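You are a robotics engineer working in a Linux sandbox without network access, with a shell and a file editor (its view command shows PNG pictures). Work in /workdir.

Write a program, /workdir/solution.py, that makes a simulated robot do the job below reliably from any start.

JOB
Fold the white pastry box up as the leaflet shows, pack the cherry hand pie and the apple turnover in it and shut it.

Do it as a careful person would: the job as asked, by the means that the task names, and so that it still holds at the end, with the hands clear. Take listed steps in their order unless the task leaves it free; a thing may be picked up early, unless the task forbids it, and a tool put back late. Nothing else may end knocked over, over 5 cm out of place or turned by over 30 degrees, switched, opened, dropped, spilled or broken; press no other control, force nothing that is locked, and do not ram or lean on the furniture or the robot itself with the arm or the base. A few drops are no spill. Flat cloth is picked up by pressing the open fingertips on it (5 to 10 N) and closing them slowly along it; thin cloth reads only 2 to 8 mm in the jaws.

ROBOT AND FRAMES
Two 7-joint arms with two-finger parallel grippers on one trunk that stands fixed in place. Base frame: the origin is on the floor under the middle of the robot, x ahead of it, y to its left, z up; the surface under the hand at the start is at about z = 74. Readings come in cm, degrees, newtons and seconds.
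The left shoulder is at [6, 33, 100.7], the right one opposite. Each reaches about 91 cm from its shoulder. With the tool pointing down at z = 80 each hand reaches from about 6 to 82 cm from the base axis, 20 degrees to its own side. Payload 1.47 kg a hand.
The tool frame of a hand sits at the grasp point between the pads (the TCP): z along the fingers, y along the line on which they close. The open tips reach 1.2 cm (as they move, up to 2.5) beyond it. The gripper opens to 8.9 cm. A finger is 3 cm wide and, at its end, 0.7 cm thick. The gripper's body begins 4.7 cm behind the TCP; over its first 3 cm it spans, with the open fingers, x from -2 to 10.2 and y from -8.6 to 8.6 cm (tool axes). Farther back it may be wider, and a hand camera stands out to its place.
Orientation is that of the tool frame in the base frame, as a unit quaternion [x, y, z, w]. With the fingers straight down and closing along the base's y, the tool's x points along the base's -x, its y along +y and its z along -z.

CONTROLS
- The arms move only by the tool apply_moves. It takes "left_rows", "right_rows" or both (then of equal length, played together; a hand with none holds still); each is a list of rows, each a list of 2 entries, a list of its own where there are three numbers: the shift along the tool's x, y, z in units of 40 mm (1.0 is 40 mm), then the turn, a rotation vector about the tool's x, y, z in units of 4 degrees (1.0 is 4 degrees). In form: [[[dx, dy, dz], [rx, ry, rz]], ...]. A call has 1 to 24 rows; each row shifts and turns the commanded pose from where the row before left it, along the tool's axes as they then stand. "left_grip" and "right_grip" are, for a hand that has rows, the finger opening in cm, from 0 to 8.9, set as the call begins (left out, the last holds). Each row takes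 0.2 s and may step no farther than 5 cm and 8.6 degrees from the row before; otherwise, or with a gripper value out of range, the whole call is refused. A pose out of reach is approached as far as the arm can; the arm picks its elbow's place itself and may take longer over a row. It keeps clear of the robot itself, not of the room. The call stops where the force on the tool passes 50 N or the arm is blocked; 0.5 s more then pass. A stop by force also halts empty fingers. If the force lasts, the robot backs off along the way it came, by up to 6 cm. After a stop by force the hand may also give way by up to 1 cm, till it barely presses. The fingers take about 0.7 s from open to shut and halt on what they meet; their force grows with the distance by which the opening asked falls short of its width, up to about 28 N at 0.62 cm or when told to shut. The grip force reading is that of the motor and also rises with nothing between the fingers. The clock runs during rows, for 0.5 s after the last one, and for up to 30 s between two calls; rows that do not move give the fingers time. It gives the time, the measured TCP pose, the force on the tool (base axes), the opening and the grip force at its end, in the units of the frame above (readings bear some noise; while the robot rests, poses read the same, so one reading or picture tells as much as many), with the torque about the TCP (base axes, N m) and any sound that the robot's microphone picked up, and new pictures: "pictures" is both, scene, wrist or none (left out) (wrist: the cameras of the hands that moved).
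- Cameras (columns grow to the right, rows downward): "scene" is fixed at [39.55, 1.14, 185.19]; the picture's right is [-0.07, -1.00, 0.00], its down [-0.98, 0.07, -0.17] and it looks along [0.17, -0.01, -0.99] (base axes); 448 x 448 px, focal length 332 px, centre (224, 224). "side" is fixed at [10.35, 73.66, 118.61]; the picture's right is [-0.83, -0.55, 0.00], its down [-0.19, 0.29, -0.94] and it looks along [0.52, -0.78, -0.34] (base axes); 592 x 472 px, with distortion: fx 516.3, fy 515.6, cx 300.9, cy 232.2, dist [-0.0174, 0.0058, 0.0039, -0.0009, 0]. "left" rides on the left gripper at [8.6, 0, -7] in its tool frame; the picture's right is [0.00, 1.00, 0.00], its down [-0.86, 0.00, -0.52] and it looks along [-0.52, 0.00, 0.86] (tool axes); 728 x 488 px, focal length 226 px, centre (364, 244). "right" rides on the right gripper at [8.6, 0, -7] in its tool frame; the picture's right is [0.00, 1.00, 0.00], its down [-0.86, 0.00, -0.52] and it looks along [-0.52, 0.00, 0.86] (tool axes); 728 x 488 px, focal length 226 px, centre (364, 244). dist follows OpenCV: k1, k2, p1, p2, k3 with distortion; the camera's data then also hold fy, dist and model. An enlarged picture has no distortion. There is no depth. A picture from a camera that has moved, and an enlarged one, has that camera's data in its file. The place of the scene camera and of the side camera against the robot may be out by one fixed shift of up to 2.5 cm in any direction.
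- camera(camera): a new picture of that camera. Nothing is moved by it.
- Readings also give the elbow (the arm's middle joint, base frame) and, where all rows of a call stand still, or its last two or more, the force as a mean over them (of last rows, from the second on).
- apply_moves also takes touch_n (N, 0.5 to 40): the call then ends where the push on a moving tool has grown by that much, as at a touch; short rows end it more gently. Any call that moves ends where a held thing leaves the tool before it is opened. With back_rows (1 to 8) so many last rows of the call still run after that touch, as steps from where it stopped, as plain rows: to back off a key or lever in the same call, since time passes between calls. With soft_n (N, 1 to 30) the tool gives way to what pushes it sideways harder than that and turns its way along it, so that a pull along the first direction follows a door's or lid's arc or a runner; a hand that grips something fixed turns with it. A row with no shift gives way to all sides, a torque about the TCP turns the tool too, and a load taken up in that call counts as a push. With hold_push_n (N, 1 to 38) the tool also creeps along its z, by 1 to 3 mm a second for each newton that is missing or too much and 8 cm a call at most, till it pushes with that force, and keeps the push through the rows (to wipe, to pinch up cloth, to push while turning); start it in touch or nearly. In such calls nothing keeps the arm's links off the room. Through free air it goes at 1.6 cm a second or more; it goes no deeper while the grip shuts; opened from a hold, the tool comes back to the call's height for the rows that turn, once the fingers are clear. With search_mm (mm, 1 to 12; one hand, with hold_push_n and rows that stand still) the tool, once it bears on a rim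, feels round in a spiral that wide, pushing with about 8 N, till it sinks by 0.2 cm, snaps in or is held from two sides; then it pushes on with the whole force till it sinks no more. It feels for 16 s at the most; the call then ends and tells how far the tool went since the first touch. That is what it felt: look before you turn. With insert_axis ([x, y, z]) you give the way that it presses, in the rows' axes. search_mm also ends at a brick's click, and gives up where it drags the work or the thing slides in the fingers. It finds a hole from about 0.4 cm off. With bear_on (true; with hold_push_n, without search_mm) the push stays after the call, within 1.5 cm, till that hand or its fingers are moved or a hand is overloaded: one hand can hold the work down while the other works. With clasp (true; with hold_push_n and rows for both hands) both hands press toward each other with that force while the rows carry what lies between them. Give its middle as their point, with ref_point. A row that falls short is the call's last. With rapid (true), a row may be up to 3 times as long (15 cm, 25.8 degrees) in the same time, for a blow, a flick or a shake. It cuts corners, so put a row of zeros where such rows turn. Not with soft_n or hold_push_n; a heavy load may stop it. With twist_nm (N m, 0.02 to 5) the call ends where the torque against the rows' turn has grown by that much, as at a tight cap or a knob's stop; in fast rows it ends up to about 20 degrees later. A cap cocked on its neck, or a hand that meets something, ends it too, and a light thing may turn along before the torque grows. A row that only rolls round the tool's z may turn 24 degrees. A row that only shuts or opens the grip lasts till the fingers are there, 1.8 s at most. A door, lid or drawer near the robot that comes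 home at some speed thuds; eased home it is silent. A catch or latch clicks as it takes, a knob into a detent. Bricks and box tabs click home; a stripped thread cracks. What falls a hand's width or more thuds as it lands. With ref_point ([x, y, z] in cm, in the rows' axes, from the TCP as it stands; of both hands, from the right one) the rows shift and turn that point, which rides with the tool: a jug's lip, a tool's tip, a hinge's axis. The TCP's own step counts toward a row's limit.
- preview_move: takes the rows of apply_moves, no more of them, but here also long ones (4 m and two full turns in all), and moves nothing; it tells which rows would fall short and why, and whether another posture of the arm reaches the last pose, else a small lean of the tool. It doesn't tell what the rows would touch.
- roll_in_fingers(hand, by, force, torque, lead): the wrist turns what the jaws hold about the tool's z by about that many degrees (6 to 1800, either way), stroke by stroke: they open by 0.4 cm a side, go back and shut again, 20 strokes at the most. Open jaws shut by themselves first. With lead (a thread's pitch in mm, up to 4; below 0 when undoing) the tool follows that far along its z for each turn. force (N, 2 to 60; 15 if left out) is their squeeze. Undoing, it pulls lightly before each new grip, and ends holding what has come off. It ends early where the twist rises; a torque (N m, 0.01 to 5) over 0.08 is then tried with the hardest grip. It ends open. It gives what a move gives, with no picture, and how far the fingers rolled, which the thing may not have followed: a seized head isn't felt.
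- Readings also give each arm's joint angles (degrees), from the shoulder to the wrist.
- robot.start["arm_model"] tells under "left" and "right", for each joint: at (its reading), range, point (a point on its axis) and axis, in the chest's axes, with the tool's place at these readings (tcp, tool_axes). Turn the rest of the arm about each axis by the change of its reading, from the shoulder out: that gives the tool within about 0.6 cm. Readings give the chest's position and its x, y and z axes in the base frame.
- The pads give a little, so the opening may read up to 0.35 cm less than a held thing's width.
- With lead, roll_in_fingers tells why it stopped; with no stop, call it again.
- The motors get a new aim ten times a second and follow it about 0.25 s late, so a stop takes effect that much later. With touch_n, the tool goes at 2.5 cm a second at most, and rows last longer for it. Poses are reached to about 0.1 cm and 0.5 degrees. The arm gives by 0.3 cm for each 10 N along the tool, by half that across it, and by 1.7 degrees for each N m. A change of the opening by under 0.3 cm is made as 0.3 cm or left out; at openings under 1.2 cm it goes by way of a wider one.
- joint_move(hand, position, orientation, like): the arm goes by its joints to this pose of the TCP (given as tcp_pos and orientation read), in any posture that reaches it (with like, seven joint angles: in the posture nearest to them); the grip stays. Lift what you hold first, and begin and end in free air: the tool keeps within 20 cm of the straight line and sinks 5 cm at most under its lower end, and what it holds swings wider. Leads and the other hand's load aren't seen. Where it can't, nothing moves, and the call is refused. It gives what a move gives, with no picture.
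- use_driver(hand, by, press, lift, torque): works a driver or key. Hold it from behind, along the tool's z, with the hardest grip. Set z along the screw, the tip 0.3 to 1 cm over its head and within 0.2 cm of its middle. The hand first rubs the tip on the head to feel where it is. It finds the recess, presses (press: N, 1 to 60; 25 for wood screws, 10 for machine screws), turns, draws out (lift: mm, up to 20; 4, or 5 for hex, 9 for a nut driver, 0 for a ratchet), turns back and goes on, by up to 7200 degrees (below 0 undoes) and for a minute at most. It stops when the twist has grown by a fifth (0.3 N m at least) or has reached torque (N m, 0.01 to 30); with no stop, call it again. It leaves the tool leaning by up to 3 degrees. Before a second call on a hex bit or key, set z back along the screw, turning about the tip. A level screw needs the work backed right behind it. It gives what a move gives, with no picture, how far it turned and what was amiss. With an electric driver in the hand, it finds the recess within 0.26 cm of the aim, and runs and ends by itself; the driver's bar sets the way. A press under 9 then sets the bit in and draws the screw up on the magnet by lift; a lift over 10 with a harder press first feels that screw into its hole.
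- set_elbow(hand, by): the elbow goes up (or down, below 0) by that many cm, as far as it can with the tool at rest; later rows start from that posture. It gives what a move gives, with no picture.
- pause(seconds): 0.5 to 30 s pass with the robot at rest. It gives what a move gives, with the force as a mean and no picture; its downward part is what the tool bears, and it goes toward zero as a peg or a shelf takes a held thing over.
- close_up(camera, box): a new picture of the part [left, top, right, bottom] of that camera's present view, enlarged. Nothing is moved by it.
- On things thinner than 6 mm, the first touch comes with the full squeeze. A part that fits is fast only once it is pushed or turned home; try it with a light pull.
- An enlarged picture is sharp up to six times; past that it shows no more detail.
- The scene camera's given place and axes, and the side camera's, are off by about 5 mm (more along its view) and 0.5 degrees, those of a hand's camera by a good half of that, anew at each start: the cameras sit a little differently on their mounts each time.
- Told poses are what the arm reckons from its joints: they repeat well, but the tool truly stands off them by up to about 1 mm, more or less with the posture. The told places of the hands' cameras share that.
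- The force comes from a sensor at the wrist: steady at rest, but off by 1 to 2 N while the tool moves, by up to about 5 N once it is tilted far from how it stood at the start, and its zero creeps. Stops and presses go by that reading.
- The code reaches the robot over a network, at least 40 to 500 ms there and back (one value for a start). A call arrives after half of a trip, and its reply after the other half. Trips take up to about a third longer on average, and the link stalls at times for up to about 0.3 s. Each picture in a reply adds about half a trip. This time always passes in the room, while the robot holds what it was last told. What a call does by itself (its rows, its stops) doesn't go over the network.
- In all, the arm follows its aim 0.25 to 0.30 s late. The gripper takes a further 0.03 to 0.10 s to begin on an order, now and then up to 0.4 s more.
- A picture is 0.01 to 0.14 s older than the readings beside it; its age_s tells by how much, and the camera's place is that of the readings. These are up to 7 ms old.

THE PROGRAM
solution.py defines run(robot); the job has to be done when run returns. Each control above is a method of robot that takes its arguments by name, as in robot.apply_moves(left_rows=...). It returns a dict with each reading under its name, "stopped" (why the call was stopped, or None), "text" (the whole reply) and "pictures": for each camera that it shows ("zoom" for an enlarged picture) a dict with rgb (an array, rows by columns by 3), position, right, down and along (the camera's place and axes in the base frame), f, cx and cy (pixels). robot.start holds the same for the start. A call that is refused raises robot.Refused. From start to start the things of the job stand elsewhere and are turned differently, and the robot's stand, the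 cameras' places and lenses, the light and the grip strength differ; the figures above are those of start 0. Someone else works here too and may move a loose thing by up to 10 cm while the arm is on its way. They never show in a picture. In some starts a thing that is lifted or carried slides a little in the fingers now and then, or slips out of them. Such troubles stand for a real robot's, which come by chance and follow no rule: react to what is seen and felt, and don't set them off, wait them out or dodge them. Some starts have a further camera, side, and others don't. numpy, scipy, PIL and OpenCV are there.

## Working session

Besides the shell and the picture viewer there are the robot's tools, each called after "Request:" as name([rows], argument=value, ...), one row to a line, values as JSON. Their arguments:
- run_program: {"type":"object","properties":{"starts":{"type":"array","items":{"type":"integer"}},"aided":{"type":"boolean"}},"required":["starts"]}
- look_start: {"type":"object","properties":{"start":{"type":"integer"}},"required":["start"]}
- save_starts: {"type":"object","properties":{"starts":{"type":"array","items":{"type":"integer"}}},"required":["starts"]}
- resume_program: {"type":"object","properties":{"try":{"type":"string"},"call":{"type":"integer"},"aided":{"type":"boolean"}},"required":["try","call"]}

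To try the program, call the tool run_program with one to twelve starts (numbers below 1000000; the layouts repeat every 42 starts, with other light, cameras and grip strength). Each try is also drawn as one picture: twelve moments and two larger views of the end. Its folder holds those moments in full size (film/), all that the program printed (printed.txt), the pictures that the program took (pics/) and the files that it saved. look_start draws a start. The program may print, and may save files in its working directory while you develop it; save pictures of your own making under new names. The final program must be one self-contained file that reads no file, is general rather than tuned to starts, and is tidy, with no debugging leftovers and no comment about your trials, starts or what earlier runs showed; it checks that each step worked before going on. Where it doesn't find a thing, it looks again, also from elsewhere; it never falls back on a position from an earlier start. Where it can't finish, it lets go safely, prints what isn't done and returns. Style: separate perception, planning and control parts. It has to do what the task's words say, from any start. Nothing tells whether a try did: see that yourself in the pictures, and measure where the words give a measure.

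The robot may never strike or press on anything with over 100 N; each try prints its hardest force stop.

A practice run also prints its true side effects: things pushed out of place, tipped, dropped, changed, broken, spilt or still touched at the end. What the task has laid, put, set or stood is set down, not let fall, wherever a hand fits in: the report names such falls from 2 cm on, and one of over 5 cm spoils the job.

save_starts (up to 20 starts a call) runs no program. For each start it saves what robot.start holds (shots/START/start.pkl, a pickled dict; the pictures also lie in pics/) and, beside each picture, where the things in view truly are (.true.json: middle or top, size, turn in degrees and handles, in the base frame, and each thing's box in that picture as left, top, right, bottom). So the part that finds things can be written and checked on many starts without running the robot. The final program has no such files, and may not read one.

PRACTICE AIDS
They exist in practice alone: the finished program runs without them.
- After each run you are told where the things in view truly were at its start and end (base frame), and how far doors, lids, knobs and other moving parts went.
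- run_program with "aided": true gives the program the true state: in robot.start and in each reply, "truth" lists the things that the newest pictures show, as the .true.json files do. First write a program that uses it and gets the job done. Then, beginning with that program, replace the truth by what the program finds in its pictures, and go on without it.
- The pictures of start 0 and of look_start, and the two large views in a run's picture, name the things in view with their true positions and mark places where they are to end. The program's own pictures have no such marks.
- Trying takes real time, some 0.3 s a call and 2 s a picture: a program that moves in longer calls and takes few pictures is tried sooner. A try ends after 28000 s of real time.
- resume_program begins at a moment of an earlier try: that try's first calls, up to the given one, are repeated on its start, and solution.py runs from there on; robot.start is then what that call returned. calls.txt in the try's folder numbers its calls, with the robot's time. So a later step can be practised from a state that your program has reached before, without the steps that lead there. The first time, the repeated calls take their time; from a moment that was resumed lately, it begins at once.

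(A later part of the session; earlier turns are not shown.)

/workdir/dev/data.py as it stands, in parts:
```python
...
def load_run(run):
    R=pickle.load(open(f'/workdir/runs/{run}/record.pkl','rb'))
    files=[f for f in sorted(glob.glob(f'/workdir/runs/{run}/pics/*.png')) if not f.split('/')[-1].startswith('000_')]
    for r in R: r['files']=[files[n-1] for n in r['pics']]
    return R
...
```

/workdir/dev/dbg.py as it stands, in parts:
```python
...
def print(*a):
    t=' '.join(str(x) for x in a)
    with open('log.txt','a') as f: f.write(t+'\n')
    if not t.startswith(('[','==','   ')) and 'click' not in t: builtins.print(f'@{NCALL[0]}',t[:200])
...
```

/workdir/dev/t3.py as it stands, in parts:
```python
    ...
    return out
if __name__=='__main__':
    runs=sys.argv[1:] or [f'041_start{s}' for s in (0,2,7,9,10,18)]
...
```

View /workdir/runs/069_start20/film.png

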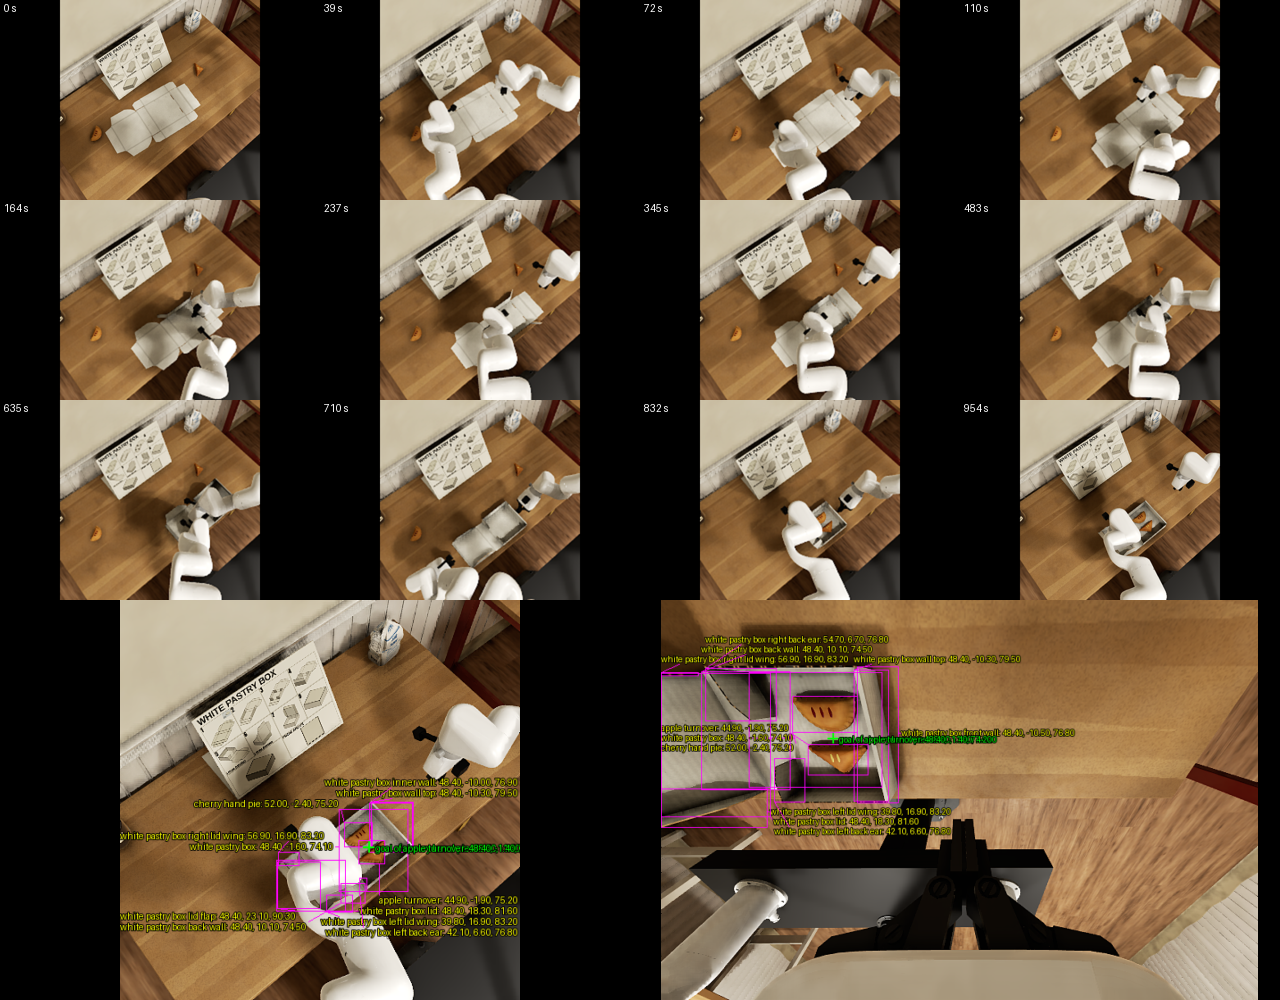

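View /workdir/runs/069_start28/film.png

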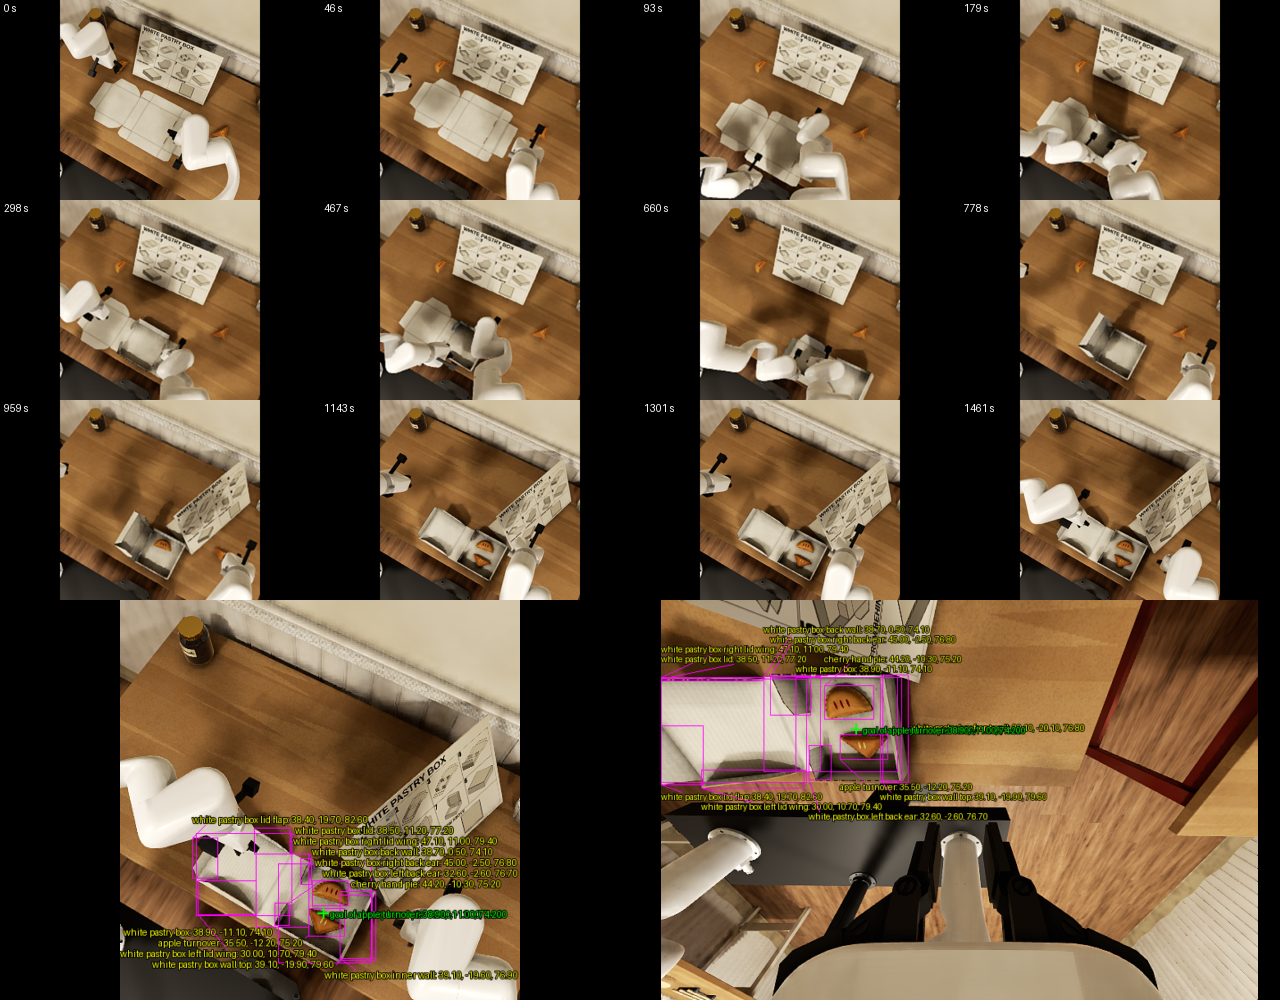

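```bash
cd /workdir; awk '$2>770 && $2<1080' runs/069_start28/calls.txt | awk '{printf "%s:%s:%s  ", $1,$2,substr($4,1,5)} END{print ""}'; ls runs/069_start28/pics | grep png | tr '\n' ' ' | tail -c 2500; cat dev/rep.sh dev/aided.py dev/mk.sh; cat dev/dbg.py
```

```text
339:772.9:apply  340:773.1:camer  341:773.5:camer  342:778.4:apply  343:780.0:set_e  344:782.5:joint  345:784.8:apply  346:785.0:camer  347:786.8:apply  348:790.4:apply  349:791.8:apply  350:792.9:apply  351:794.0:apply  352:795.1:apply  353:796.3:apply  354:797.6:apply  355:798.9:apply  356:800.2:apply  357:801.3:apply  358:806.4:apply  359:809.9:apply  360:813.2:apply  361:814.6:apply  362:816.1:apply  363:816.3:camer  364:821.2:apply  365:821.4:camer  366:821.8:camer  367:825.2:apply  368:827.6:joint  369:829.5:apply  370:829.7:camer  371:832.4:apply  372:832.6:camer  373:835.3:apply  374:838.8:apply  375:840.1:apply  376:841.2:apply  377:842.3:apply  378:843.5:apply  379:844.8:apply  380:846.3:apply  381:847.4:apply  382:848.3:apply  383:851.5:apply  384:852.6:apply  385:853.9:apply  386:855.6:apply  387:855.8:camer  388:859.7:apply  389:859.9:camer  390:860.3:camer  391:863.5:apply  392:863.7:camer  393:864.1:camer  394:864.5:camer  395:868.0:joint  396:870.0:apply  397:870.2:camer  398:872.1:apply  399:875.6:apply  400:876.9:apply  401:878.0:apply  402:879.2:apply  403:880.7:apply  404:882.0:apply  405:883.7:apply  406:884.7:apply  407:886.6:apply  408:888.0:apply  409:889.0:apply  410:891.1:apply  411:892.4:apply  412:893.3:apply  413:894.6:apply  414:896.3:apply  415:896.5:camer  416:900.8:apply  417:901.0:camer  418:901.5:camer  419:904.5:apply  420:906.6:apply  421:909.1:apply  422:910.4:apply  423:911.7:apply  424:913.3:apply  425:914.4:apply  426:918.5:apply  427:918.7:camer  428:919.1:camer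  429:923.3:apply  430:925.8:joint  431:927.8:apply  432:928.0:camer  433:929.8:apply  434:933.3:apply  435:934.9:apply  436:936.0:apply  437:937.1:apply  438:938.7:apply  439:940.7:apply  440:942.0:apply  441:943.9:apply  442:945.0:apply  443:946.3:apply  444:947.4:apply  445:948.7:apply  446:950.3:apply  447:950.5:camer  448:955.0:apply  449:955.2:camer  450:955.6:camer  451:958.8:apply  452:961.4:joint  453:963.3:apply  454:963.5:camer  455:965.4:apply  456:968.9:apply  457:970.2:apply  458:971.3:apply  459:972.4:apply  460:973.6:apply  461:974.7:apply  462:976.0:apply  463:977.4:apply  464:978.7:apply  465:979.8:apply  466:983.1:apply  467:986.0:apply  468:989.5:apply  469:990.8:apply  470:992.5:apply  471:992.8:camer  472:997.8:apply  473:998.0:camer  474:998.4:camer  475:999.6:apply  476:999.8:camer  477:1000.2:camer  478:1003.8:apply  479:1006.8:apply  480:1008.1:apply  481:1012.3:apply  482:1013.8:apply  483:1016.1:apply  484:1017.9:apply  485:1020.2:apply  486:1023.7:apply  487:1023.9:camer  488:1024.3:camer  489:1029.6:apply  490:1029.8:camer  491:1030.2:camer  492:1034.0:apply  493:1036.9:apply  494:1038.2:apply  495:1042.7:apply  496:1044.0:apply  497:1049.6:apply  498:1055.1:apply  499:1057.4:apply  500:1059.1:apply  501:1061.4:apply  502:1063.1:apply  503:1065.5:apply  504:1068.6:apply  505:1068.8:camer  506:1069.2:camer  507:1075.4:apply  508:1075.6:camer  509:1076.0:camer  510:1076.4:camer  
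000_left.png 000_right.png 000_scene.png 000_side.png 004_left.png 005_right.png 006_scene.png 018_left.png 019_right.png 022_left.png 023_right.png 026_left.png 027_right.png 030_left.png 031_right.png 032_scene.png 035_left.png 037_right.png 045_left.png 046_right.png 055_left.png 056_right.png 063_left.png 077_left.png 078_right.png 085_right.png 095_right.png 103_left.png 112_left.png 119_left.png 128_left.png 136_left.png 144_right.png 152_right.png 160_right.png 168_left.png 182_left.png 183_right.png 190_right.png 197_right.png 207_left.png 208_right.png 214_right.png 225_right.png 258_left.png 259_right.png 265_left.png 272_left.png 278_left.png 281_left.png 282_right.png 283_scene.png 285_left.png 286_right.png 296_left.png 297_right.png 304_left.png 315_left.png 324_left.png 334_left.png 354_left.png 355_right.png 358_left.png 359_right.png 360_scene.png 362_left.png 363_right.png 372_left.png 373_right.png 388_left.png 389_right.png 395_left.png 412_left.png 415_left.png 416_right.png 420_right.png 422_right.png 437_right.png 439_left.png 440_right.png 442_left.png 443_right.png 444_scene.png 447_right.png 465_right.png 467_left.png 468_right.png 478_left.png 479_right.png 483_right.png 498_right.png 500_left.png 501_right.png 506_right.png 523_right.png 525_left.png 526_right.png 528_left.png 529_right.png 540_left.png 541_right.png 543_left.png 544_right.png 559_left.png 560_right.png 562_left.png 563_right.png 564_scene.png 566_left.png 567_right.png 576_left.png 577_right.png 592_left.png 593_right.png 595_left.png 596_right.png 597_scene.png 599_left.png 600_right.png 610_left.png 611_right.png 626_left.png 627_right.png 633_left.png 634_right.png 636_left.png 637_right.png 639_left.png 640_right.png 641_scene.png 643_left.png 644_right.png 653_left.png 654_right.png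 669_left.png 670_right.png 673_left.png 674_right.png 675_scene.png 677_left.png 678_right.png 687_left.png 688_right.png 703_left.png 704_right.png 707_left.png 708_right.png 709_scene.png 712_left.png 713_right.png 722_left.png 723_right.png 738_left.png 739_right.png 746_left.png 747_right.png #!/bin/bash
# brief report of runs: problems only
for d in /workdir/runs/$1_start*; do echo "--- $(basename $d)"; grep -E "BAD|NONE|Trying|STOPPED|DONE|search|!!|keeps|was not" $d/log.txt | grep -v "^\[5\]" | cut -c1-${2:-170}; done
def run(robot): dev_run(robot)
#!/bin/bash
cd /workdir; cat src/*.py dev/dbg.py "$@" > solution.py; python3 -m py_compile solution.py
# ---------------- development aids ----------------
import pickle, time, builtins
def print(*a):
    t=' '.join(str(x) for x in a)
    with open('log.txt','a') as f: f.write(t+'\n')
    if not t.startswith(('[','==','   ')) and 'click' not in t: builtins.print(f'@{NCALL[0]}',t[:200])
np.set_printoptions(precision=1, suppress=True, linewidth=200)
SHORT={'near side':'NS','far side':'FS','near front ear':'NFE','far front ear':'FFE','near back ear':'NBE','far back ear':'FBE','front wall':'FW','rim':'WT','inner wall':'IW','back wall':'BW','lid':'LID','flap':'FL','near wing':'NW','far wing':'FWG'}
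TRACE=[0]; QQ=[0]; TRUTH={}; FRESH=set(); NCALL=[0]; RECORD=[]; NPIC=[0]; JOB=[None]; STATES={}
def _note(rep):
    if rep.get('truth'): FRESH.clear()
    for t in rep.get('truth',[]) or []:
        k=t['name'].replace('white pastry box ',''); TRUTH[k]=t; FRESH.add(k)
_call=Body.call
def _dcall(self,control,**a):
    NCALL[0]+=1
    if TRACE[0]>1 and control=='apply_moves': a['pictures']='scene'
    if control in('joint_move','set_elbow'): q0=self.readings[a['hand']+'_joint angles']; t0=self.readings['clock']
    rep=_call(self,control,**a); _note(rep)
    if TRACE[0]>1 and control=='apply_moves': NPIC[0]+=len(rep['pictures'])
    if TRACE[0] and control=='apply_moves' and JOB[0].box:
        b=JOB[0].box; t=''
        for arm in self.arms:
            if arm.name+'_rows' in a: t+=f" {'F' if arm is JOB[0].front else 'R'} tip {b.local(arm.tip)} f {arm.force@b.axes} gap {arm.gap:.2f}/{arm.squeeze:.1f} n={len(a[arm.name+'_rows'])}"+(f" q {np.round(arm.reading('joint angles')).astype(int)}" if QQ[0] else '')
        if TRACE[0]>1: tb=true_box(); t+=' | '+show(tb,LAST[1]); LAST[1]=tb
        print(f"   {NCALL[0]}{t} {(rep['stopped'] or '')[:60]}")
    if control in('joint_move','set_elbow'):
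        print(f"[{NCALL[0]}] {control} {a['hand']} {np.round(q0).astype(int)} -> {np.round(rep[a['hand']+'_joint angles']).astype(int)} dt {rep['clock']-t0:.1f} {rep['stopped'] or ''}")
    if control=='camera':
        NPIC[0]+=1; rep['pictures'][a['camera']]['n']=NPIC[0]
    for line in rep.get('text','').split('\n'):
        if any(w in line for w in ('thud','heard','out of reach')): print('  !!',NCALL[0],line[:150].replace('approached as far as the arm can',''))
    return rep
Body.call=_dcall
def truth_name(crease,sense):
    n={'rim':'wall top','flap':'lid flap'}.get(crease,crease).replace('wing','lid wing')
    return n.replace('near','left' if sense>0 else 'right').replace('far','right' if sense>0 else 'left')
def true_box(prior=None,fresh=None):
    t=TRUTH['white pastry box']; b=Box([*t['centre'][:2],74.0],t['yaw']+90,prior and prior.angles)
    for c in CREASES:
        k=truth_name(c,b.sense)
        if k in (fresh if fresh is not None else TRUTH) and 'now' in TRUTH[k]: b.angles[c]=TRUTH[k]['now']
    return b
def show(b,ref=None):
    return f"({b.origin[0]:.1f},{b.origin[1]:.1f},{b.heading:.0f}) "+' '.join(f"{SHORT[c]}={b.angles[c]:.0f}" for c in CREASES if abs(b.angles[c]-(ref.angles[c] if ref else 0))>2.5)
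def true_pastry(name):
    t=TRUTH[name]; return Pastry(name,np.array([*t['centre'][:2],74.0]),compass(t['yaw']))
def record(kind,pics,**more):
    RECORD.append(dict(kind=kind,call=NCALL[0],pics=[p['n'] for p in pics],truth={k:dict(v) for k,v in TRUTH.items()},readings={k:v for k,v in JOB[0].body.readings.items() if k not in('pictures','truth','text','arm_model')},**more))
    pickle.dump(RECORD,open('record.pkl','wb'))
def plain(b): return (b.origin.tolist(),b.heading,dict(b.angles))
LAST=[None,None]
_view,_measure,_search,_past,_cal=Eyes.view,Eyes.measure,Eyes.search,Eyes.pastries,Eyes.calibrate
def _dview(self,camera):
    v=_view(self,camera); v.n=NPIC[0]; v.fresh=set(FRESH); return v
def _rec(kind,views,**more):
    record(kind,[{'n':v.n} for v in views],mounts=dict(JOB[0].eyes.mounts),fresh=set().union(*[v.fresh for v in views]),**more)
def versus(b,views):
    if b is None: return 'NONE'
    t=f"q {judge(b,[v for v in views if v.camera!='scene'])[1]:.2f}"
    if not TRUTH: return t
    fresh=set().union(*[v.fresh for v in views]); tb=true_box(); d=tb.local(b.origin)
    bad=[f"{SHORT[c]}={b.angles[c]:.0f}/{tb.angles[c]:.0f}" for c in CREASES if truth_name(c,tb.sense) in fresh and abs(b.angles[c]-tb.angles[c])>(12 if c in('rim','inner wall','flap') else 5)]
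    if np.abs(d[:2]).max()>0.4 or abs(wrap(b.heading-tb.heading))>1.2: bad.append('POSE')
    return t+f" err {d[0]:+.2f} {d[1]:+.2f} {wrap(b.heading-tb.heading):+.1f} "+('BAD '+' '.join(bad) if bad else '')
def _dmeasure(expected,loose,free,views):
    t=time.process_time(); b=_measure(expected,loose,free,views); t=time.process_time()-t
    _rec('measure',views,expected=plain(expected),loose=set(loose),free=set(free),got=b and plain(b))
    print(f"[{NCALL[0]}] {JOB[0].body.readings['clock']:.0f}s {''.join(v.camera[0] for v in views)} {show(b,LAST[0]) if b else ''} | {versus(b,views)} cpu {t:.1f}"); LAST[0]=Box(*plain(b)) if b else LAST[0]; return b
def _dsearch(shape,loose,views):
    t=time.process_time(); b=_search(shape,loose,views); t=time.process_time()-t
    _rec('search',views,expected=plain(shape),loose=set(loose),got=b and plain(b))
    print(f"[{NCALL[0]}] search {show(b) if b else ''} | {versus(b,views)} cpu {t:.1f}"); return b
def _dcal(self,blank,views):
    b=_cal(self,blank,views); _rec('calibrate',views,expected=plain(blank))
    print(f"[{NCALL[0]}] calibrate {show(b) if b else ''} | {versus(b,views)} each {[round(float(judge(b or blank,[v])[1]),2) for v in views]}"); return b
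def _dpast(views,known,table,around=None):
    P=_past(views,known,table,around); _rec('pastries',views,known={n:(p.centre,p.direction) for n,p in known.items()},around=around); t=''
    for n,p in P.items():
        t+=f" {n[0]} {p.centre[:2]} {bearing(p.direction):.0f}"
        if n in TRUTH:
            q=true_pastry(n); e=np.linalg.norm(level(p.centre-q.centre)); a=wrap(bearing(p.direction)-bearing(q.direction)); t+=f" err {e:.1f} {a:+.0f}"+(' BAD' if e>1.5 or abs(a)>15 else '')
    print(f"[{NCALL[0]}] pastries{t}"); return P
Eyes.view,Eyes.calibrate=_dview,_dcal
Eyes.measure,Eyes.search,Eyes.pastries=map(staticmethod,(_dmeasure,_dsearch,_dpast))
def dev_run(robot,first=0,last=99,state=None):
    _note(robot.start); job=JOB[0]=Job(robot)
    if state:
        job.box=Box(*state['box']); job.edge=state['edge']; job.front,job.rear=job.body.arms[::-job.box.sense]
        job.stations=plan_stations(job.edge,job.table,job.box.sense); job.holder=state['holder'] and getattr(job.body,state['holder'])
        job.pastries={n:Pastry(n,*map(np.array,p)) for n,p in state['pastries'].items()}; NCALL[0]=state['call']
        if first>5: job.free-=TRAY
        job.packed={k:int(np.sign(v)) for k,v in state.get('packed',{}).items()}
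        job.body.table_corner=(job.edge,job.table); job.station=job.stations[0 if first<7 else 1 if first<9 else 2]
        if state.get('mounts'): job.eyes.mounts={k:np.array(v) for k,v in state['mounts'].items()}
    for i,(name,step) in list(enumerate(job.steps+[('end',None)]))[first:last+2]:
        if job.box:
            STATES[i]=dict(call=NCALL[0],box=plain(job.box),edge=job.edge,packed={k:float(v) for k,v in job.packed.items()},holder=job.holder and job.holder.name,pastries={n:(p.centre.tolist(),p.direction.tolist()) for n,p in job.pastries.items()},mounts={k:v.tolist() for k,v in getattr(job.eyes,'mounts',{}).items()})
            pickle.dump(STATES,open('states.pkl','wb'))
        if i>last or step is None: break
        print(f"== {i} {name} @{NCALL[0]}"+(f" edge {job.edge:.1f} table {job.table:.2f}" if i==1 else ''))
        try: step()
        except Trouble as t:
            job.let_go(); print('STOPPED',t); return
    print('DONE')
```

```bash
cd /workdir; cat dev/res.py; ls dev; nproc; free -g
```

```text
#!/usr/bin/env python3
"""dev/res.py TRY STEP [LAST] [eyes]: build a solution.py that resumes at a step"""
import os,sys,pickle,subprocess
t,step=sys.argv[1],int(sys.argv[2]); last=int(sys.argv[3]) if len(sys.argv)>3 else 99
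st=pickle.load(open(f'/workdir/runs/{t}/states.pkl','rb'))[step]
def clean(x):
    if isinstance(x,dict): return {k:clean(v) for k,v in x.items()}
    if isinstance(x,(list,tuple)): return [clean(v) for v in x]
    if hasattr(x,'item'): return x.item()
    return x
open('/workdir/dev/_res.py','w').write(f"QQ[0]={int(os.environ.get('QQ',0))}; TRACE[0]={int(os.environ.get('TRACE',0))}\ndef run(robot): dev_run(robot,{step},{last},{clean(st)!r})\n")
subprocess.run(['/workdir/dev/mk.sh','dev/_res.py']); print('resume',t,'call',st['call'])
_res.py
aided.py
data.py
dbg.py
dry.py
e1.py
e10.py
e11.py
e12.py
e13.py
e14.py
e15.py
e16.py
e17.py
e18.py
e19.py
e2.py
e20.py
e21.py
e22.py
e23.py
e24.py
e25.py
e26.py
e27.py
e3.py
e30.py
e4.py
e5.py
e6.py
e7.py
e8.py
e9.py
h23.py
kin.py
lib0.py
lib1.py
mk.sh
mos.py
offline.py
p1.py
pl.py
rep.sh
res.py
show.py
src_backup_a
src_backup_b
src_backup_c
src_backup_d
t1.py
t2.py
t3.py
t4.py
t5.py
t6.py
t7.py
t8.py
t9.py
top.py
util.py
x1.py
x2.py
z.py
2
               total        used        free      shared  buff/cache   available
Mem:               3           0           3           0           0           3
Swap:              0           0           0
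```

```bash
cd /workdir; cat > dev/pm.py <<'EOF'
#!/usr/bin/env python3
"""dev/pm.py RUN FIRSTCALL LASTCALL OUT [cols] [camera]: mosaic of the program's pictures with their call numbers"""
import sys,glob,os,cv2,numpy as np
def picmap(run):
    calls=[l.split() for l in open(f'/workdir/runs/{run}/calls.txt')]
    cams=[(int(c[0]),float(c[1])) for c in calls if len(c)>3 and c[3]=='camera']
    pics=sorted(p for p in glob.glob(f'/workdir/runs/{run}/pics/*.png') if not os.path.basename(p).startswith('000'))
    assert len(cams)==len(pics),(len(cams),len(pics))
    return [(c,t,p) for (c,t),p in zip(cams,pics)]
if __name__=='__main__':
    run,a,b,out=sys.argv[1],int(sys.argv[2]),int(sys.argv[3]),sys.argv[4]
    cols=int(sys.argv[5]) if len(sys.argv)>5 else 4
    cam=sys.argv[6] if len(sys.argv)>6 else ''
    W=1600//cols; H=W*488//728
    tiles=[]
    for c,t,p in picmap(run):
        if a<=c<=b and cam in os.path.basename(p):
            im=cv2.imread(p); s=min(W/im.shape[1],H/im.shape[0]); im=cv2.resize(im,None,fx=s,fy=s,interpolation=cv2.INTER_AREA)
            tile=np.zeros((H,W,3),np.uint8); tile[:im.shape[0],:im.shape[1]]=im[:H,:W]
            cv2.putText(tile,f'{c} {t:.0f}s {os.path.basename(p)[:-4]}',(3,14),0,0.5,(0,255,255),1); tiles.append(tile)
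    while len(tiles)%cols: tiles.append(np.zeros((H,W,3),np.uint8))
    cv2.imwrite(out,np.vstack([np.hstack(tiles[i:i+cols]) for i in range(0,len(tiles),cols)]))
EOF
chmod +x dev/pm.py; head -3 runs/069_start28/calls.txt; dev/pm.py 069_start28 335 460 /tmp/m28.png 5
```

```text
1 5.6 s apply_moves
2 6.7 s apply_moves
3 6.9 s camera
```

View /tmp/m28.png

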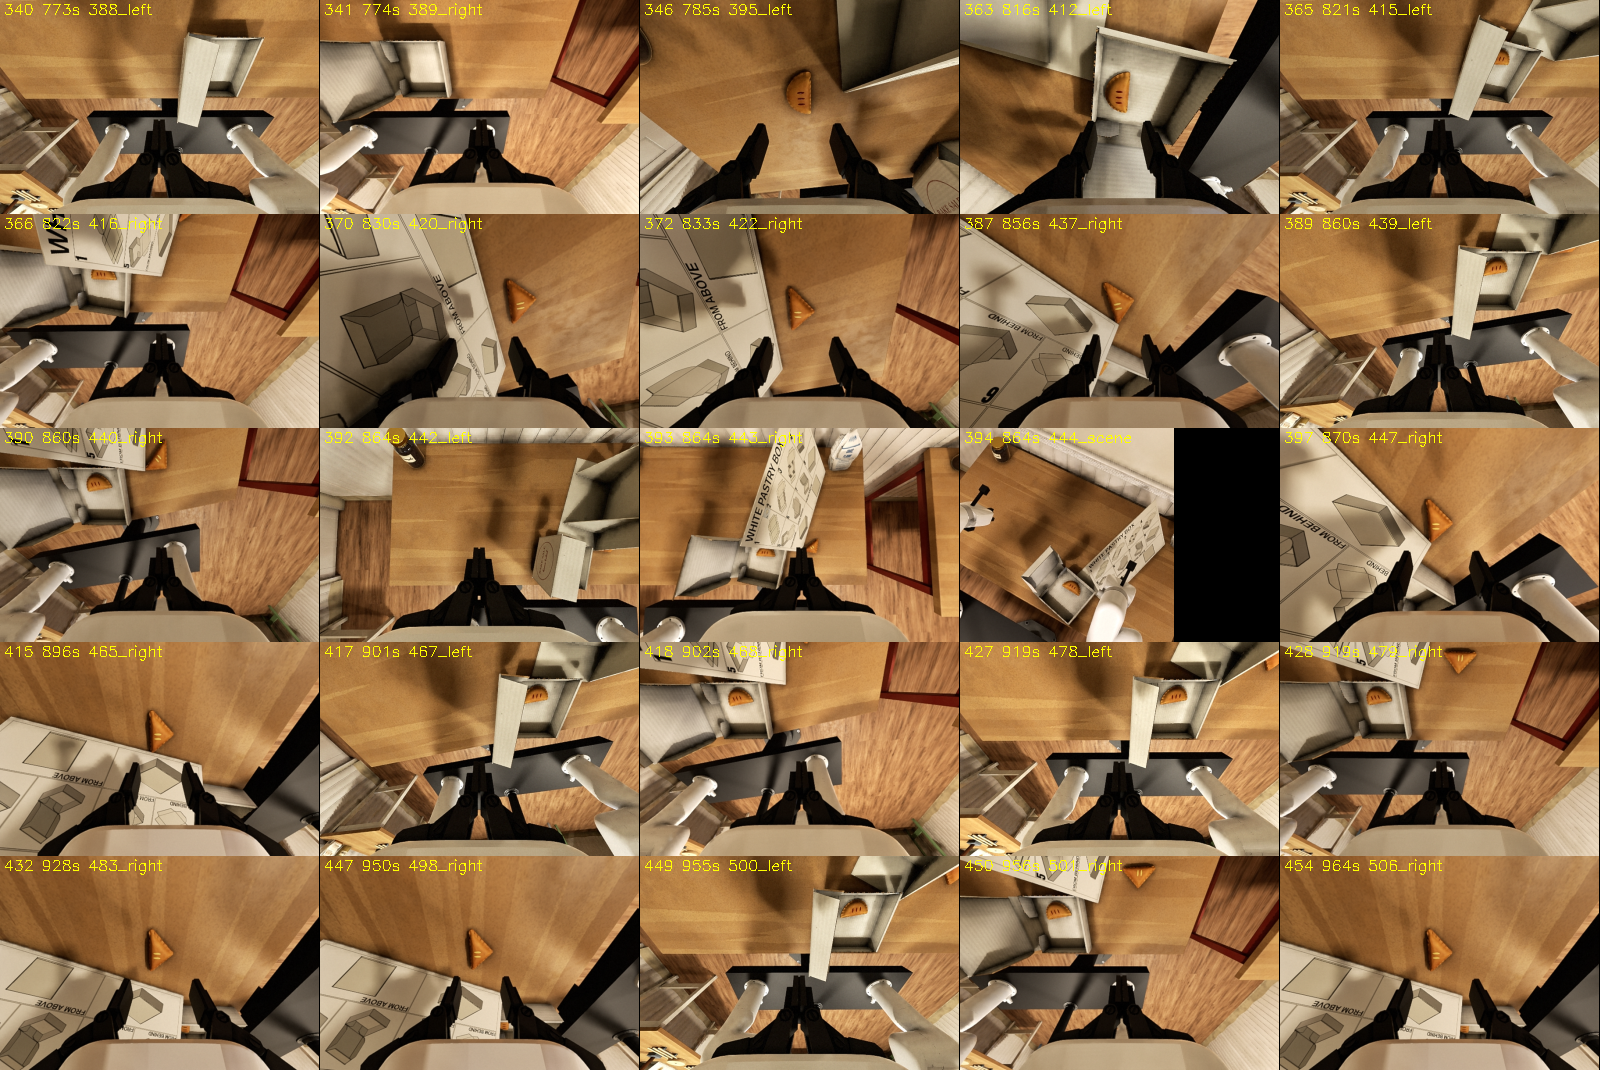

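```bash
cd /workdir; dev/pm.py 069_start20 380 450 /tmp/m20.png 4; awk '$1>=378' runs/069_start20/calls.txt | awk '{printf "%s:%s:%s  ", $1,$2,substr($4,1,3)} END{print ""}'
```

```text
378:805.7:app  379:809.8:app  380:812.6:app  381:815.8:app  382:817.0:app  383:818.6:app  384:818.7:cam  385:823.6:app  386:823.7:cam  387:823.9:cam  388:824.9:app  389:825.0:cam  390:825.2:cam  391:829.4:app  392:832.3:app  393:833.5:app  394:837.7:app  395:839.1:app  396:842.0:app  397:844.0:app  398:846.2:app  399:847.6:app  400:850.0:app  401:853.5:app  402:853.6:cam  403:853.8:cam  404:858.8:app  405:858.9:cam  406:859.1:cam  407:862.1:app  408:862.2:cam  409:862.5:cam  410:862.7:cam  411:867.2:app  412:867.3:cam  413:867.5:cam  414:870.7:app  415:872.3:app  416:874.7:app  417:875.9:app  418:876.7:app  419:877.7:app  420:878.8:app  421:881.9:app  422:882.0:cam  423:882.2:cam  424:885.7:app  425:888.5:app  426:889.7:app  427:894.5:app  428:895.8:app  429:901.2:app  430:906.6:app  431:911.2:app  432:912.8:app  433:917.4:app  434:918.2:app  435:919.0:app  436:924.4:app  437:924.5:cam  438:924.7:cam  439:933.7:app  440:936.5:app  441:937.7:app  442:942.1:app  443:943.4:app  444:945.0:app  445:947.2:app  446:948.9:app  447:951.1:app  448:954.1:app  449:954.2:cam  450:954.4:cam  
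```

View /tmp/m20.png

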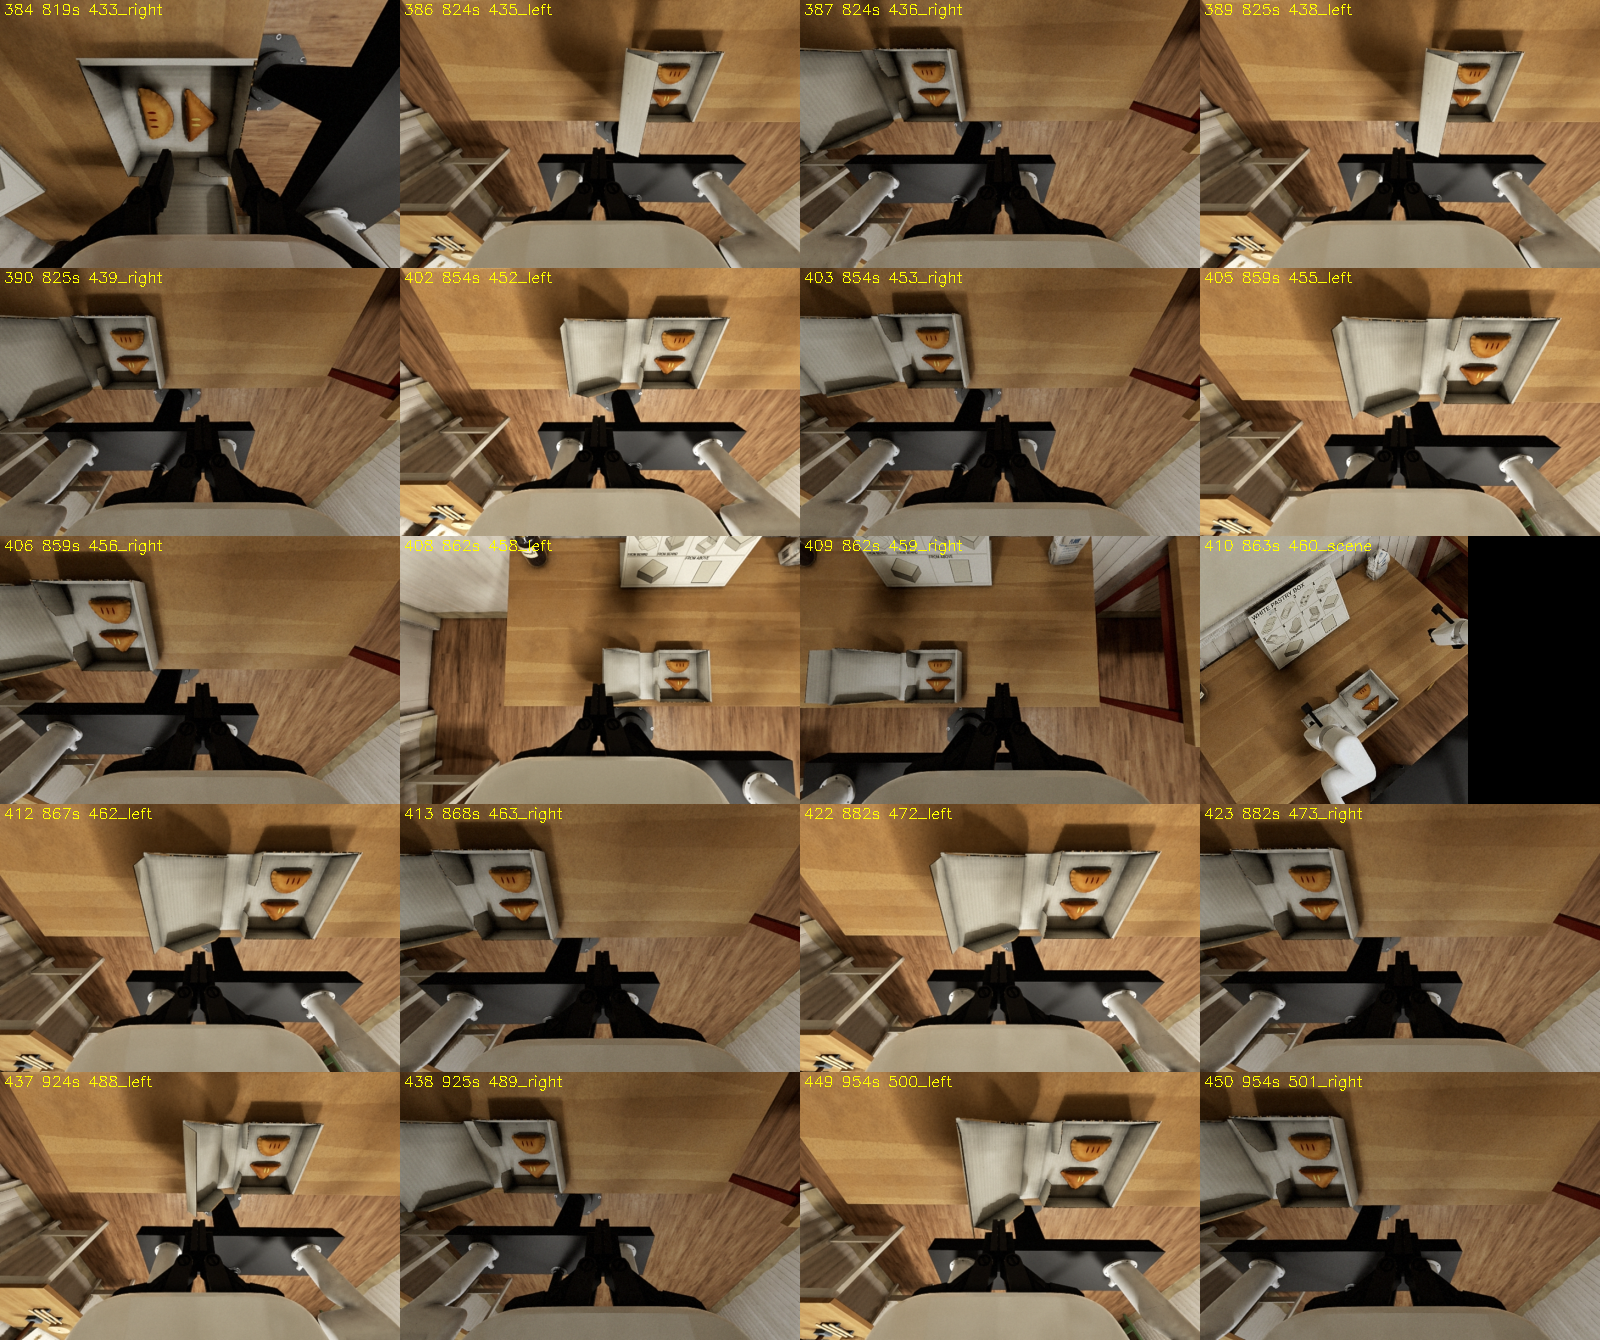

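```bash
cd /workdir; ls runs/069_start23/pics | head -8; python3 - <<'EOF'
import sys; sys.path.insert(0,'dev')
from pm import picmap
import os
for s in (23,24,27,29,21):
    run=f'069_start{s}'
    calls=[l.split() for l in open(f'runs/{run}/calls.txt')]
    n=len(calls)
    print(s,' '.join(f"{c[0]}:{float(c[1])-float(p[1]):.1f}{'' if c[3]=='apply_moves' else c[3][0].upper()}" for p,c in zip(calls[n-105:n-20],calls[n-104:n-19])))
EOF
```

```text
000_left.json
000_left.png
000_right.json
000_right.png
000_scene.json
000_scene.png
000_side.json
000_side.png
23 341:4.1 342:1.7 343:5.4 344:6.2 345:5.0 346:1.6 347:4.4 348:0.8 349:0.8 350:4.6 351:0.1C 352:0.1C 353:3.7 354:2.3J 355:2.6 356:0.1C 357:1.6 358:4.2 359:1.2 360:1.0 361:1.0 362:1.0 363:1.2 364:1.2 365:1.2 366:1.2 367:0.9 368:4.4 369:2.8 370:3.4 371:1.2 372:1.6 373:0.1C 374:4.8 375:0.2C 376:0.2C 377:2.3 378:2.5J 379:2.6 380:0.1C 381:1.6 382:3.4 383:1.2 384:1.0 385:1.0 386:1.8 387:1.2 388:1.2 389:0.8 390:2.3 391:1.0 392:1.2 393:1.4 394:0.0C 395:4.4 396:0.1C 397:0.1C 398:2.2 399:2.3J 400:2.6 401:0.1C 402:1.6 403:3.4 404:1.2 405:1.0 406:1.0 407:1.6 408:1.2 409:1.2 410:1.2 411:0.9 412:1.3 413:3.4 414:3.3 415:1.2 416:1.6 417:0.1C 418:4.4 419:0.1C 420:0.1C 421:1.0 422:0.1C 423:0.2C 424:3.4 425:2.8
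24 328:6.3 329:5.0 330:1.7 331:4.4 332:0.9 333:0.8 334:4.7 335:0.1C 336:0.2C 337:4.9 338:1.5S 339:3.0J 340:2.7 341:0.1C 342:1.7 343:3.4 344:1.3 345:1.0 346:1.1 347:1.0 348:1.2 349:1.3 350:1.2 351:1.3 352:0.8 353:4.9 354:2.8 355:3.5 356:1.2 357:1.8 358:0.1C 359:5.7 360:0.1C 361:0.2C 362:3.1 363:2.1J 364:1.9 365:0.0C 366:1.8 367:3.5 368:1.3 369:1.0 370:1.1 371:1.0 372:1.3 373:1.2 374:1.3 375:0.8 376:4.9 377:1.1S 378:2.2 379:1.1 380:1.2 381:1.1 382:0.0C 383:4.8 384:0.1C 385:0.2C 386:3.1 387:3.0J 388:1.8 389:0.1C 390:1.8 391:3.4 392:1.2 393:1.1 394:1.0 395:1.1 396:1.2 397:1.3 398:0.8 399:1.5 400:2.2 401:3.3 402:1.2 403:1.7 404:0.1C 405:4.7 406:0.1C 407:0.2C 408:1.1 409:0.1C 410:0.2C 411:3.6 412:2.9
27 334:5.5 335:5.2 336:1.7 337:4.5 338:0.9 339:0.9 340:4.7 341:0.2C 342:0.3C 343:4.2 344:3.2J 345:2.7 346:0.2C 347:2.7 348:3.4 349:1.4 350:1.1 351:1.1 352:1.6 353:1.6 354:1.3 355:1.8 356:1.3 357:1.1 358:5.5 359:2.1 360:3.5 361:3.4 362:1.3 363:1.7 364:0.2C 365:4.8 366:0.2C 367:0.3C 368:2.6 369:2.3J 370:1.9 371:0.2C 372:1.8 373:3.6 374:1.3 375:1.2 376:1.1 377:1.1 378:1.3 379:1.6 380:1.1 381:1.1 382:1.1 383:1.3 384:1.5 385:0.2C 386:4.3 387:0.2C 388:0.3C 389:2.6 390:2.4J 391:1.9 392:0.2C 393:1.8 394:3.5 395:1.3 396:1.1 397:1.2 398:1.1 399:1.3 400:1.7 401:1.3 402:1.3 403:1.3 404:0.9 405:4.0 406:2.9 407:3.3 408:1.3 409:1.7 410:0.2C 411:5.1 412:0.2C 413:0.3C 414:1.2 415:0.2C 416:0.3C 417:3.8 418:2.9
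29 343:5.6 344:5.5 345:5.1 346:1.8 347:4.7 348:1.1 349:0.9 350:4.7 351:0.2C 352:0.3C 353:5.6 354:1.7S 355:2.5J 356:2.7 357:0.2C 358:1.8 359:3.5 360:1.3 361:1.1 362:1.1 363:1.1 364:1.9 365:1.4 366:1.3 367:1.3 368:1.7 369:5.5 370:2.1 371:3.5 372:3.4 373:1.3 374:1.9 375:0.1C 376:4.9 377:0.2C 378:0.3C 379:3.8 380:2.8J 381:2.0 382:0.1C 383:1.9 384:3.5 385:1.3 386:1.6 387:1.1 388:1.1 389:1.4 390:1.3 391:0.9 392:1.7 393:1.1 394:1.3 395:2.3 396:0.2C 397:4.4 398:0.2C 399:0.3C 400:3.2 401:2.7J 402:2.2 403:0.2C 404:1.8 405:3.6 406:1.3 407:1.2 408:1.1 409:1.1 410:1.3 411:1.4 412:1.3 413:1.1 414:2.3 415:2.9 416:3.3 417:1.4 418:1.9 419:0.1C 420:5.2 421:0.1C 422:0.3C 423:1.2 424:0.1C 425:0.3C 426:4.4 427:3.0
21 308:0.1C 309:4.8 310:0.1C 311:0.1C 312:0.2C 313:5.4 314:0.1C 315:0.2C 316:4.3 317:2.4 318:2.3 319:1.2 320:4.4 321:1.0 322:1.1 323:3.6 324:0.1C 325:0.1C 326:3.4 327:2.8 328:1.2 329:4.2 330:2.2 331:5.4 332:5.4 333:5.0 334:1.6 335:4.4 336:0.8 337:0.8 338:4.6 339:0.0C 340:0.2C 341:4.2 342:2.7J 343:1.8 344:0.0C 345:1.7 346:3.3 347:1.2 348:1.5 349:1.0 350:1.0 351:1.7 352:1.2 353:1.5 354:1.2 355:0.9 356:5.6 357:1.2 358:3.5 359:3.3 360:1.2 361:1.6 362:0.1C 363:4.7 364:0.1C 365:0.2C 366:2.4 367:2.4J 368:2.0 369:0.0C 370:1.7 371:3.3 372:1.2 373:1.0 374:1.0 375:1.0 376:1.5 377:1.2 378:0.8 379:4.4 380:2.8 381:3.2 382:1.2 383:2.3 384:0.1C 385:5.0 386:0.1C 387:0.2C 388:1.0 389:0.0C 390:0.2C 391:3.4 392:2.8
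```

```bash
cd /workdir; ls shots | tr '\n' ' '; ls shots/0 shots/0/pics 2>/dev/null | head -20; python3 - <<'EOF'
import json,glob,pickle,os
import numpy as np
for d in sorted(glob.glob('shots/*'),key=lambda p:int(os.path.basename(p))):
    T={}
    for f in glob.glob(d+'/**/*.true.json',recursive=True):
        j=json.load(open(f)); 
        for t in (j if isinstance(j,list) else j.get('things',j)): T[t['name']]=t
    if d.endswith('/0'): print({k:v for k,v in T.items() if 'box' not in k})
    print(os.path.basename(d),' | '.join(f"{k[:7]} {np.round(v['centre'],1).tolist()} {v.get('yaw')}" for k,v in T.items() if 'box ' not in k))
EOF
```

```text
0 1 10 11 12 13 14 15 16 17 18 19 2 3 4 5 6 7 8 9 shots/0:
pics
start.pkl

shots/0/pics:
000_left.json
000_left.png
000_left.true.json
000_right.json
000_right.png
000_right.true.json
000_scene.json
000_scene.png
000_scene.true.json
000_side.json
000_side.png
000_side.true.json
{'cherry hand pie': {'name': 'cherry hand pie', 'centre': [71.8, 32.7, 75.0], 'size': [9.3, 4.9, 2.0], 'yaw': -139.0, 'tilt': 0, 'foot_top_z': [74.0, 76.0], 'box': [477, 285, 502, 314]}, 'apple turnover': {'name': 'apple turnover', 'centre': [54.7, -45.5, 75.0], 'size': [9.5, 5.1, 2.0], 'yaw': 65.0, 'tilt': 0, 'foot_top_z': [74.0, 76.0], 'box': [16, 216, 87, 251]}}
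0 white p [57.7, -13.8, 74.1] 58.0 | cherry  [71.8, 32.7, 75.0] -139.0 | apple t [54.7, -45.5, 75.0] 65.0
1 white p [65.2, -17.5, 74.1] 24.0 | cherry  [74.0, 20.2, 75.0] 173.0 | apple t [85.3, -36.7, 75.0] -117.0
2 white p [54.3, -4.6, 74.1] 180.0 | cherry  [88.2, 31.3, 75.0] -24.0 | apple t [65.3, -50.1, 75.0] 3.0
3 white p [64.0, -7.8, 74.1] 13.0 | cherry  [62.7, 39.3, 75.0] 47.0 | apple t [86.2, -29.6, 75.0] 160.0
4 white p [57.3, 5.6, 74.1] 1.0 | cherry  [65.4, 49.8, 75.0] 150.0 | apple t [78.4, -24.9, 75.0] -129.0
5 white p [57.6, -0.3, 74.1] 7.0 | cherry  [74.4, 44.0, 75.0] 111.0 | apple t [81.4, -28.7, 75.0] -127.0
6 white p [56.5, 2.7, 74.1] 22.0 | cherry  [49.1, 52.5, 75.0] 148.0 | apple t [63.0, -32.4, 75.0] -6.0
7 white p [51.2, 2.9, 74.1] 6.0 | cherry  [69.5, 39.6, 75.0] 132.0 | apple t [67.6, -33.4, 75.0] -74.0
8 white p [51.9, -3.9, 74.1] 3.0 | cherry  [53.0, 41.3, 75.0] 20.0 | apple t [54.6, -31.4, 75.0] 36.0 | leaflet [84.0, 23.7, 87.3] -94.0
9 white p [62.1, 12.3, 74.1] 6.0 | cherry  [81.1, 45.8, 75.0] -148.0 | apple t [56.6, -17.5, 75.0] -88.0
10 white p [50.2, 2.2, 74.1] 34.0 | cherry  [60.7, 31.5, 75.0] 36.0 | apple t [77.6, -24.8, 75.0] -15.0
11 white p [60.0, -0.3, 74.1] 6.0 | cherry  [81.0, 34.7, 75.0] 165.0 | apple t [60.2, -41.3, 75.0] -155.0
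12 white p [50.0, -9.5, 74.1] -20.0 | cherry  [53.5, 33.6, 75.0] 104.0 | apple t [61.5, -35.1, 75.0] -127.0 | leaflet [86.9, 18.4, 87.3] -87.0
13 white p [52.3, 6.0, 74.1] 35.0 | cherry  [60.8, 50.1, 75.0] -90.0 | apple t [47.1, -21.4, 75.0] 108.0
14 white p [62.9, -2.7, 74.1] 28.0 | cherry  [69.6, 45.3, 75.0] 161.0 | apple t [77.6, -30.9, 75.0] -57.0
15 white p [59.4, -9.1, 74.1] 4.0 | cherry  [77.7, 22.1, 75.0] -133.0 | apple t [79.8, -39.3, 75.0] 163.0 | leaflet [92.3, -11.1, 87.3] -82.0
16 white p [60.6, -1.8, 74.1] -150.0 | cherry  [66.2, 22.9, 75.0] -46.0 | apple t [68.9, -48.8, 75.0] 7.0
17 white p [56.4, -11.5, 74.1] 31.0 | cherry  [55.0, 38.7, 75.0] 112.0 | apple t [64.4, -45.0, 75.0] -100.0
18 white p [40.2, 2.7, 74.1] 165.0 | cherry  [67.1, 34.8, 75.0] -65.0 | apple t [60.0, -39.1, 75.0] -112.0
19 white p [52.8, 3.1, 74.1] -157.0 | cherry  [60.8, 38.9, 75.0] -101.0 | apple t [78.0, -39.6, 75.0] -16.0 | leaflet [80.0, 10.3, 87.3] -82.0
```

```bash
cd /workdir; python3 - <<'EOF'
import glob,cv2,numpy as np,os
runs=sorted(glob.glob('runs/069_*'))+sorted(glob.glob('runs/067_*'))+sorted(glob.glob('runs/063_*'))
tiles=[]
for r in runs:
    fs=sorted(glob.glob(r+'/film/*.png')); a,b=cv2.imread(fs[0]),cv2.imread(fs[-1])
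    t=cv2.resize(cv2.addWeighted(a,0.5,b,0.5,0),(266,266),interpolation=cv2.INTER_AREA)
    cv2.putText(t,os.path.basename(r),(3,14),0,0.5,(0,255,255),1); tiles.append(t)
while len(tiles)%6: tiles.append(np.zeros_like(tiles[0]))
cv2.imwrite('/tmp/fl.png',np.vstack([np.hstack(tiles[i:i+6]) for i in range(0,len(tiles),6)]))
EOF
```

```text
(no output)
```

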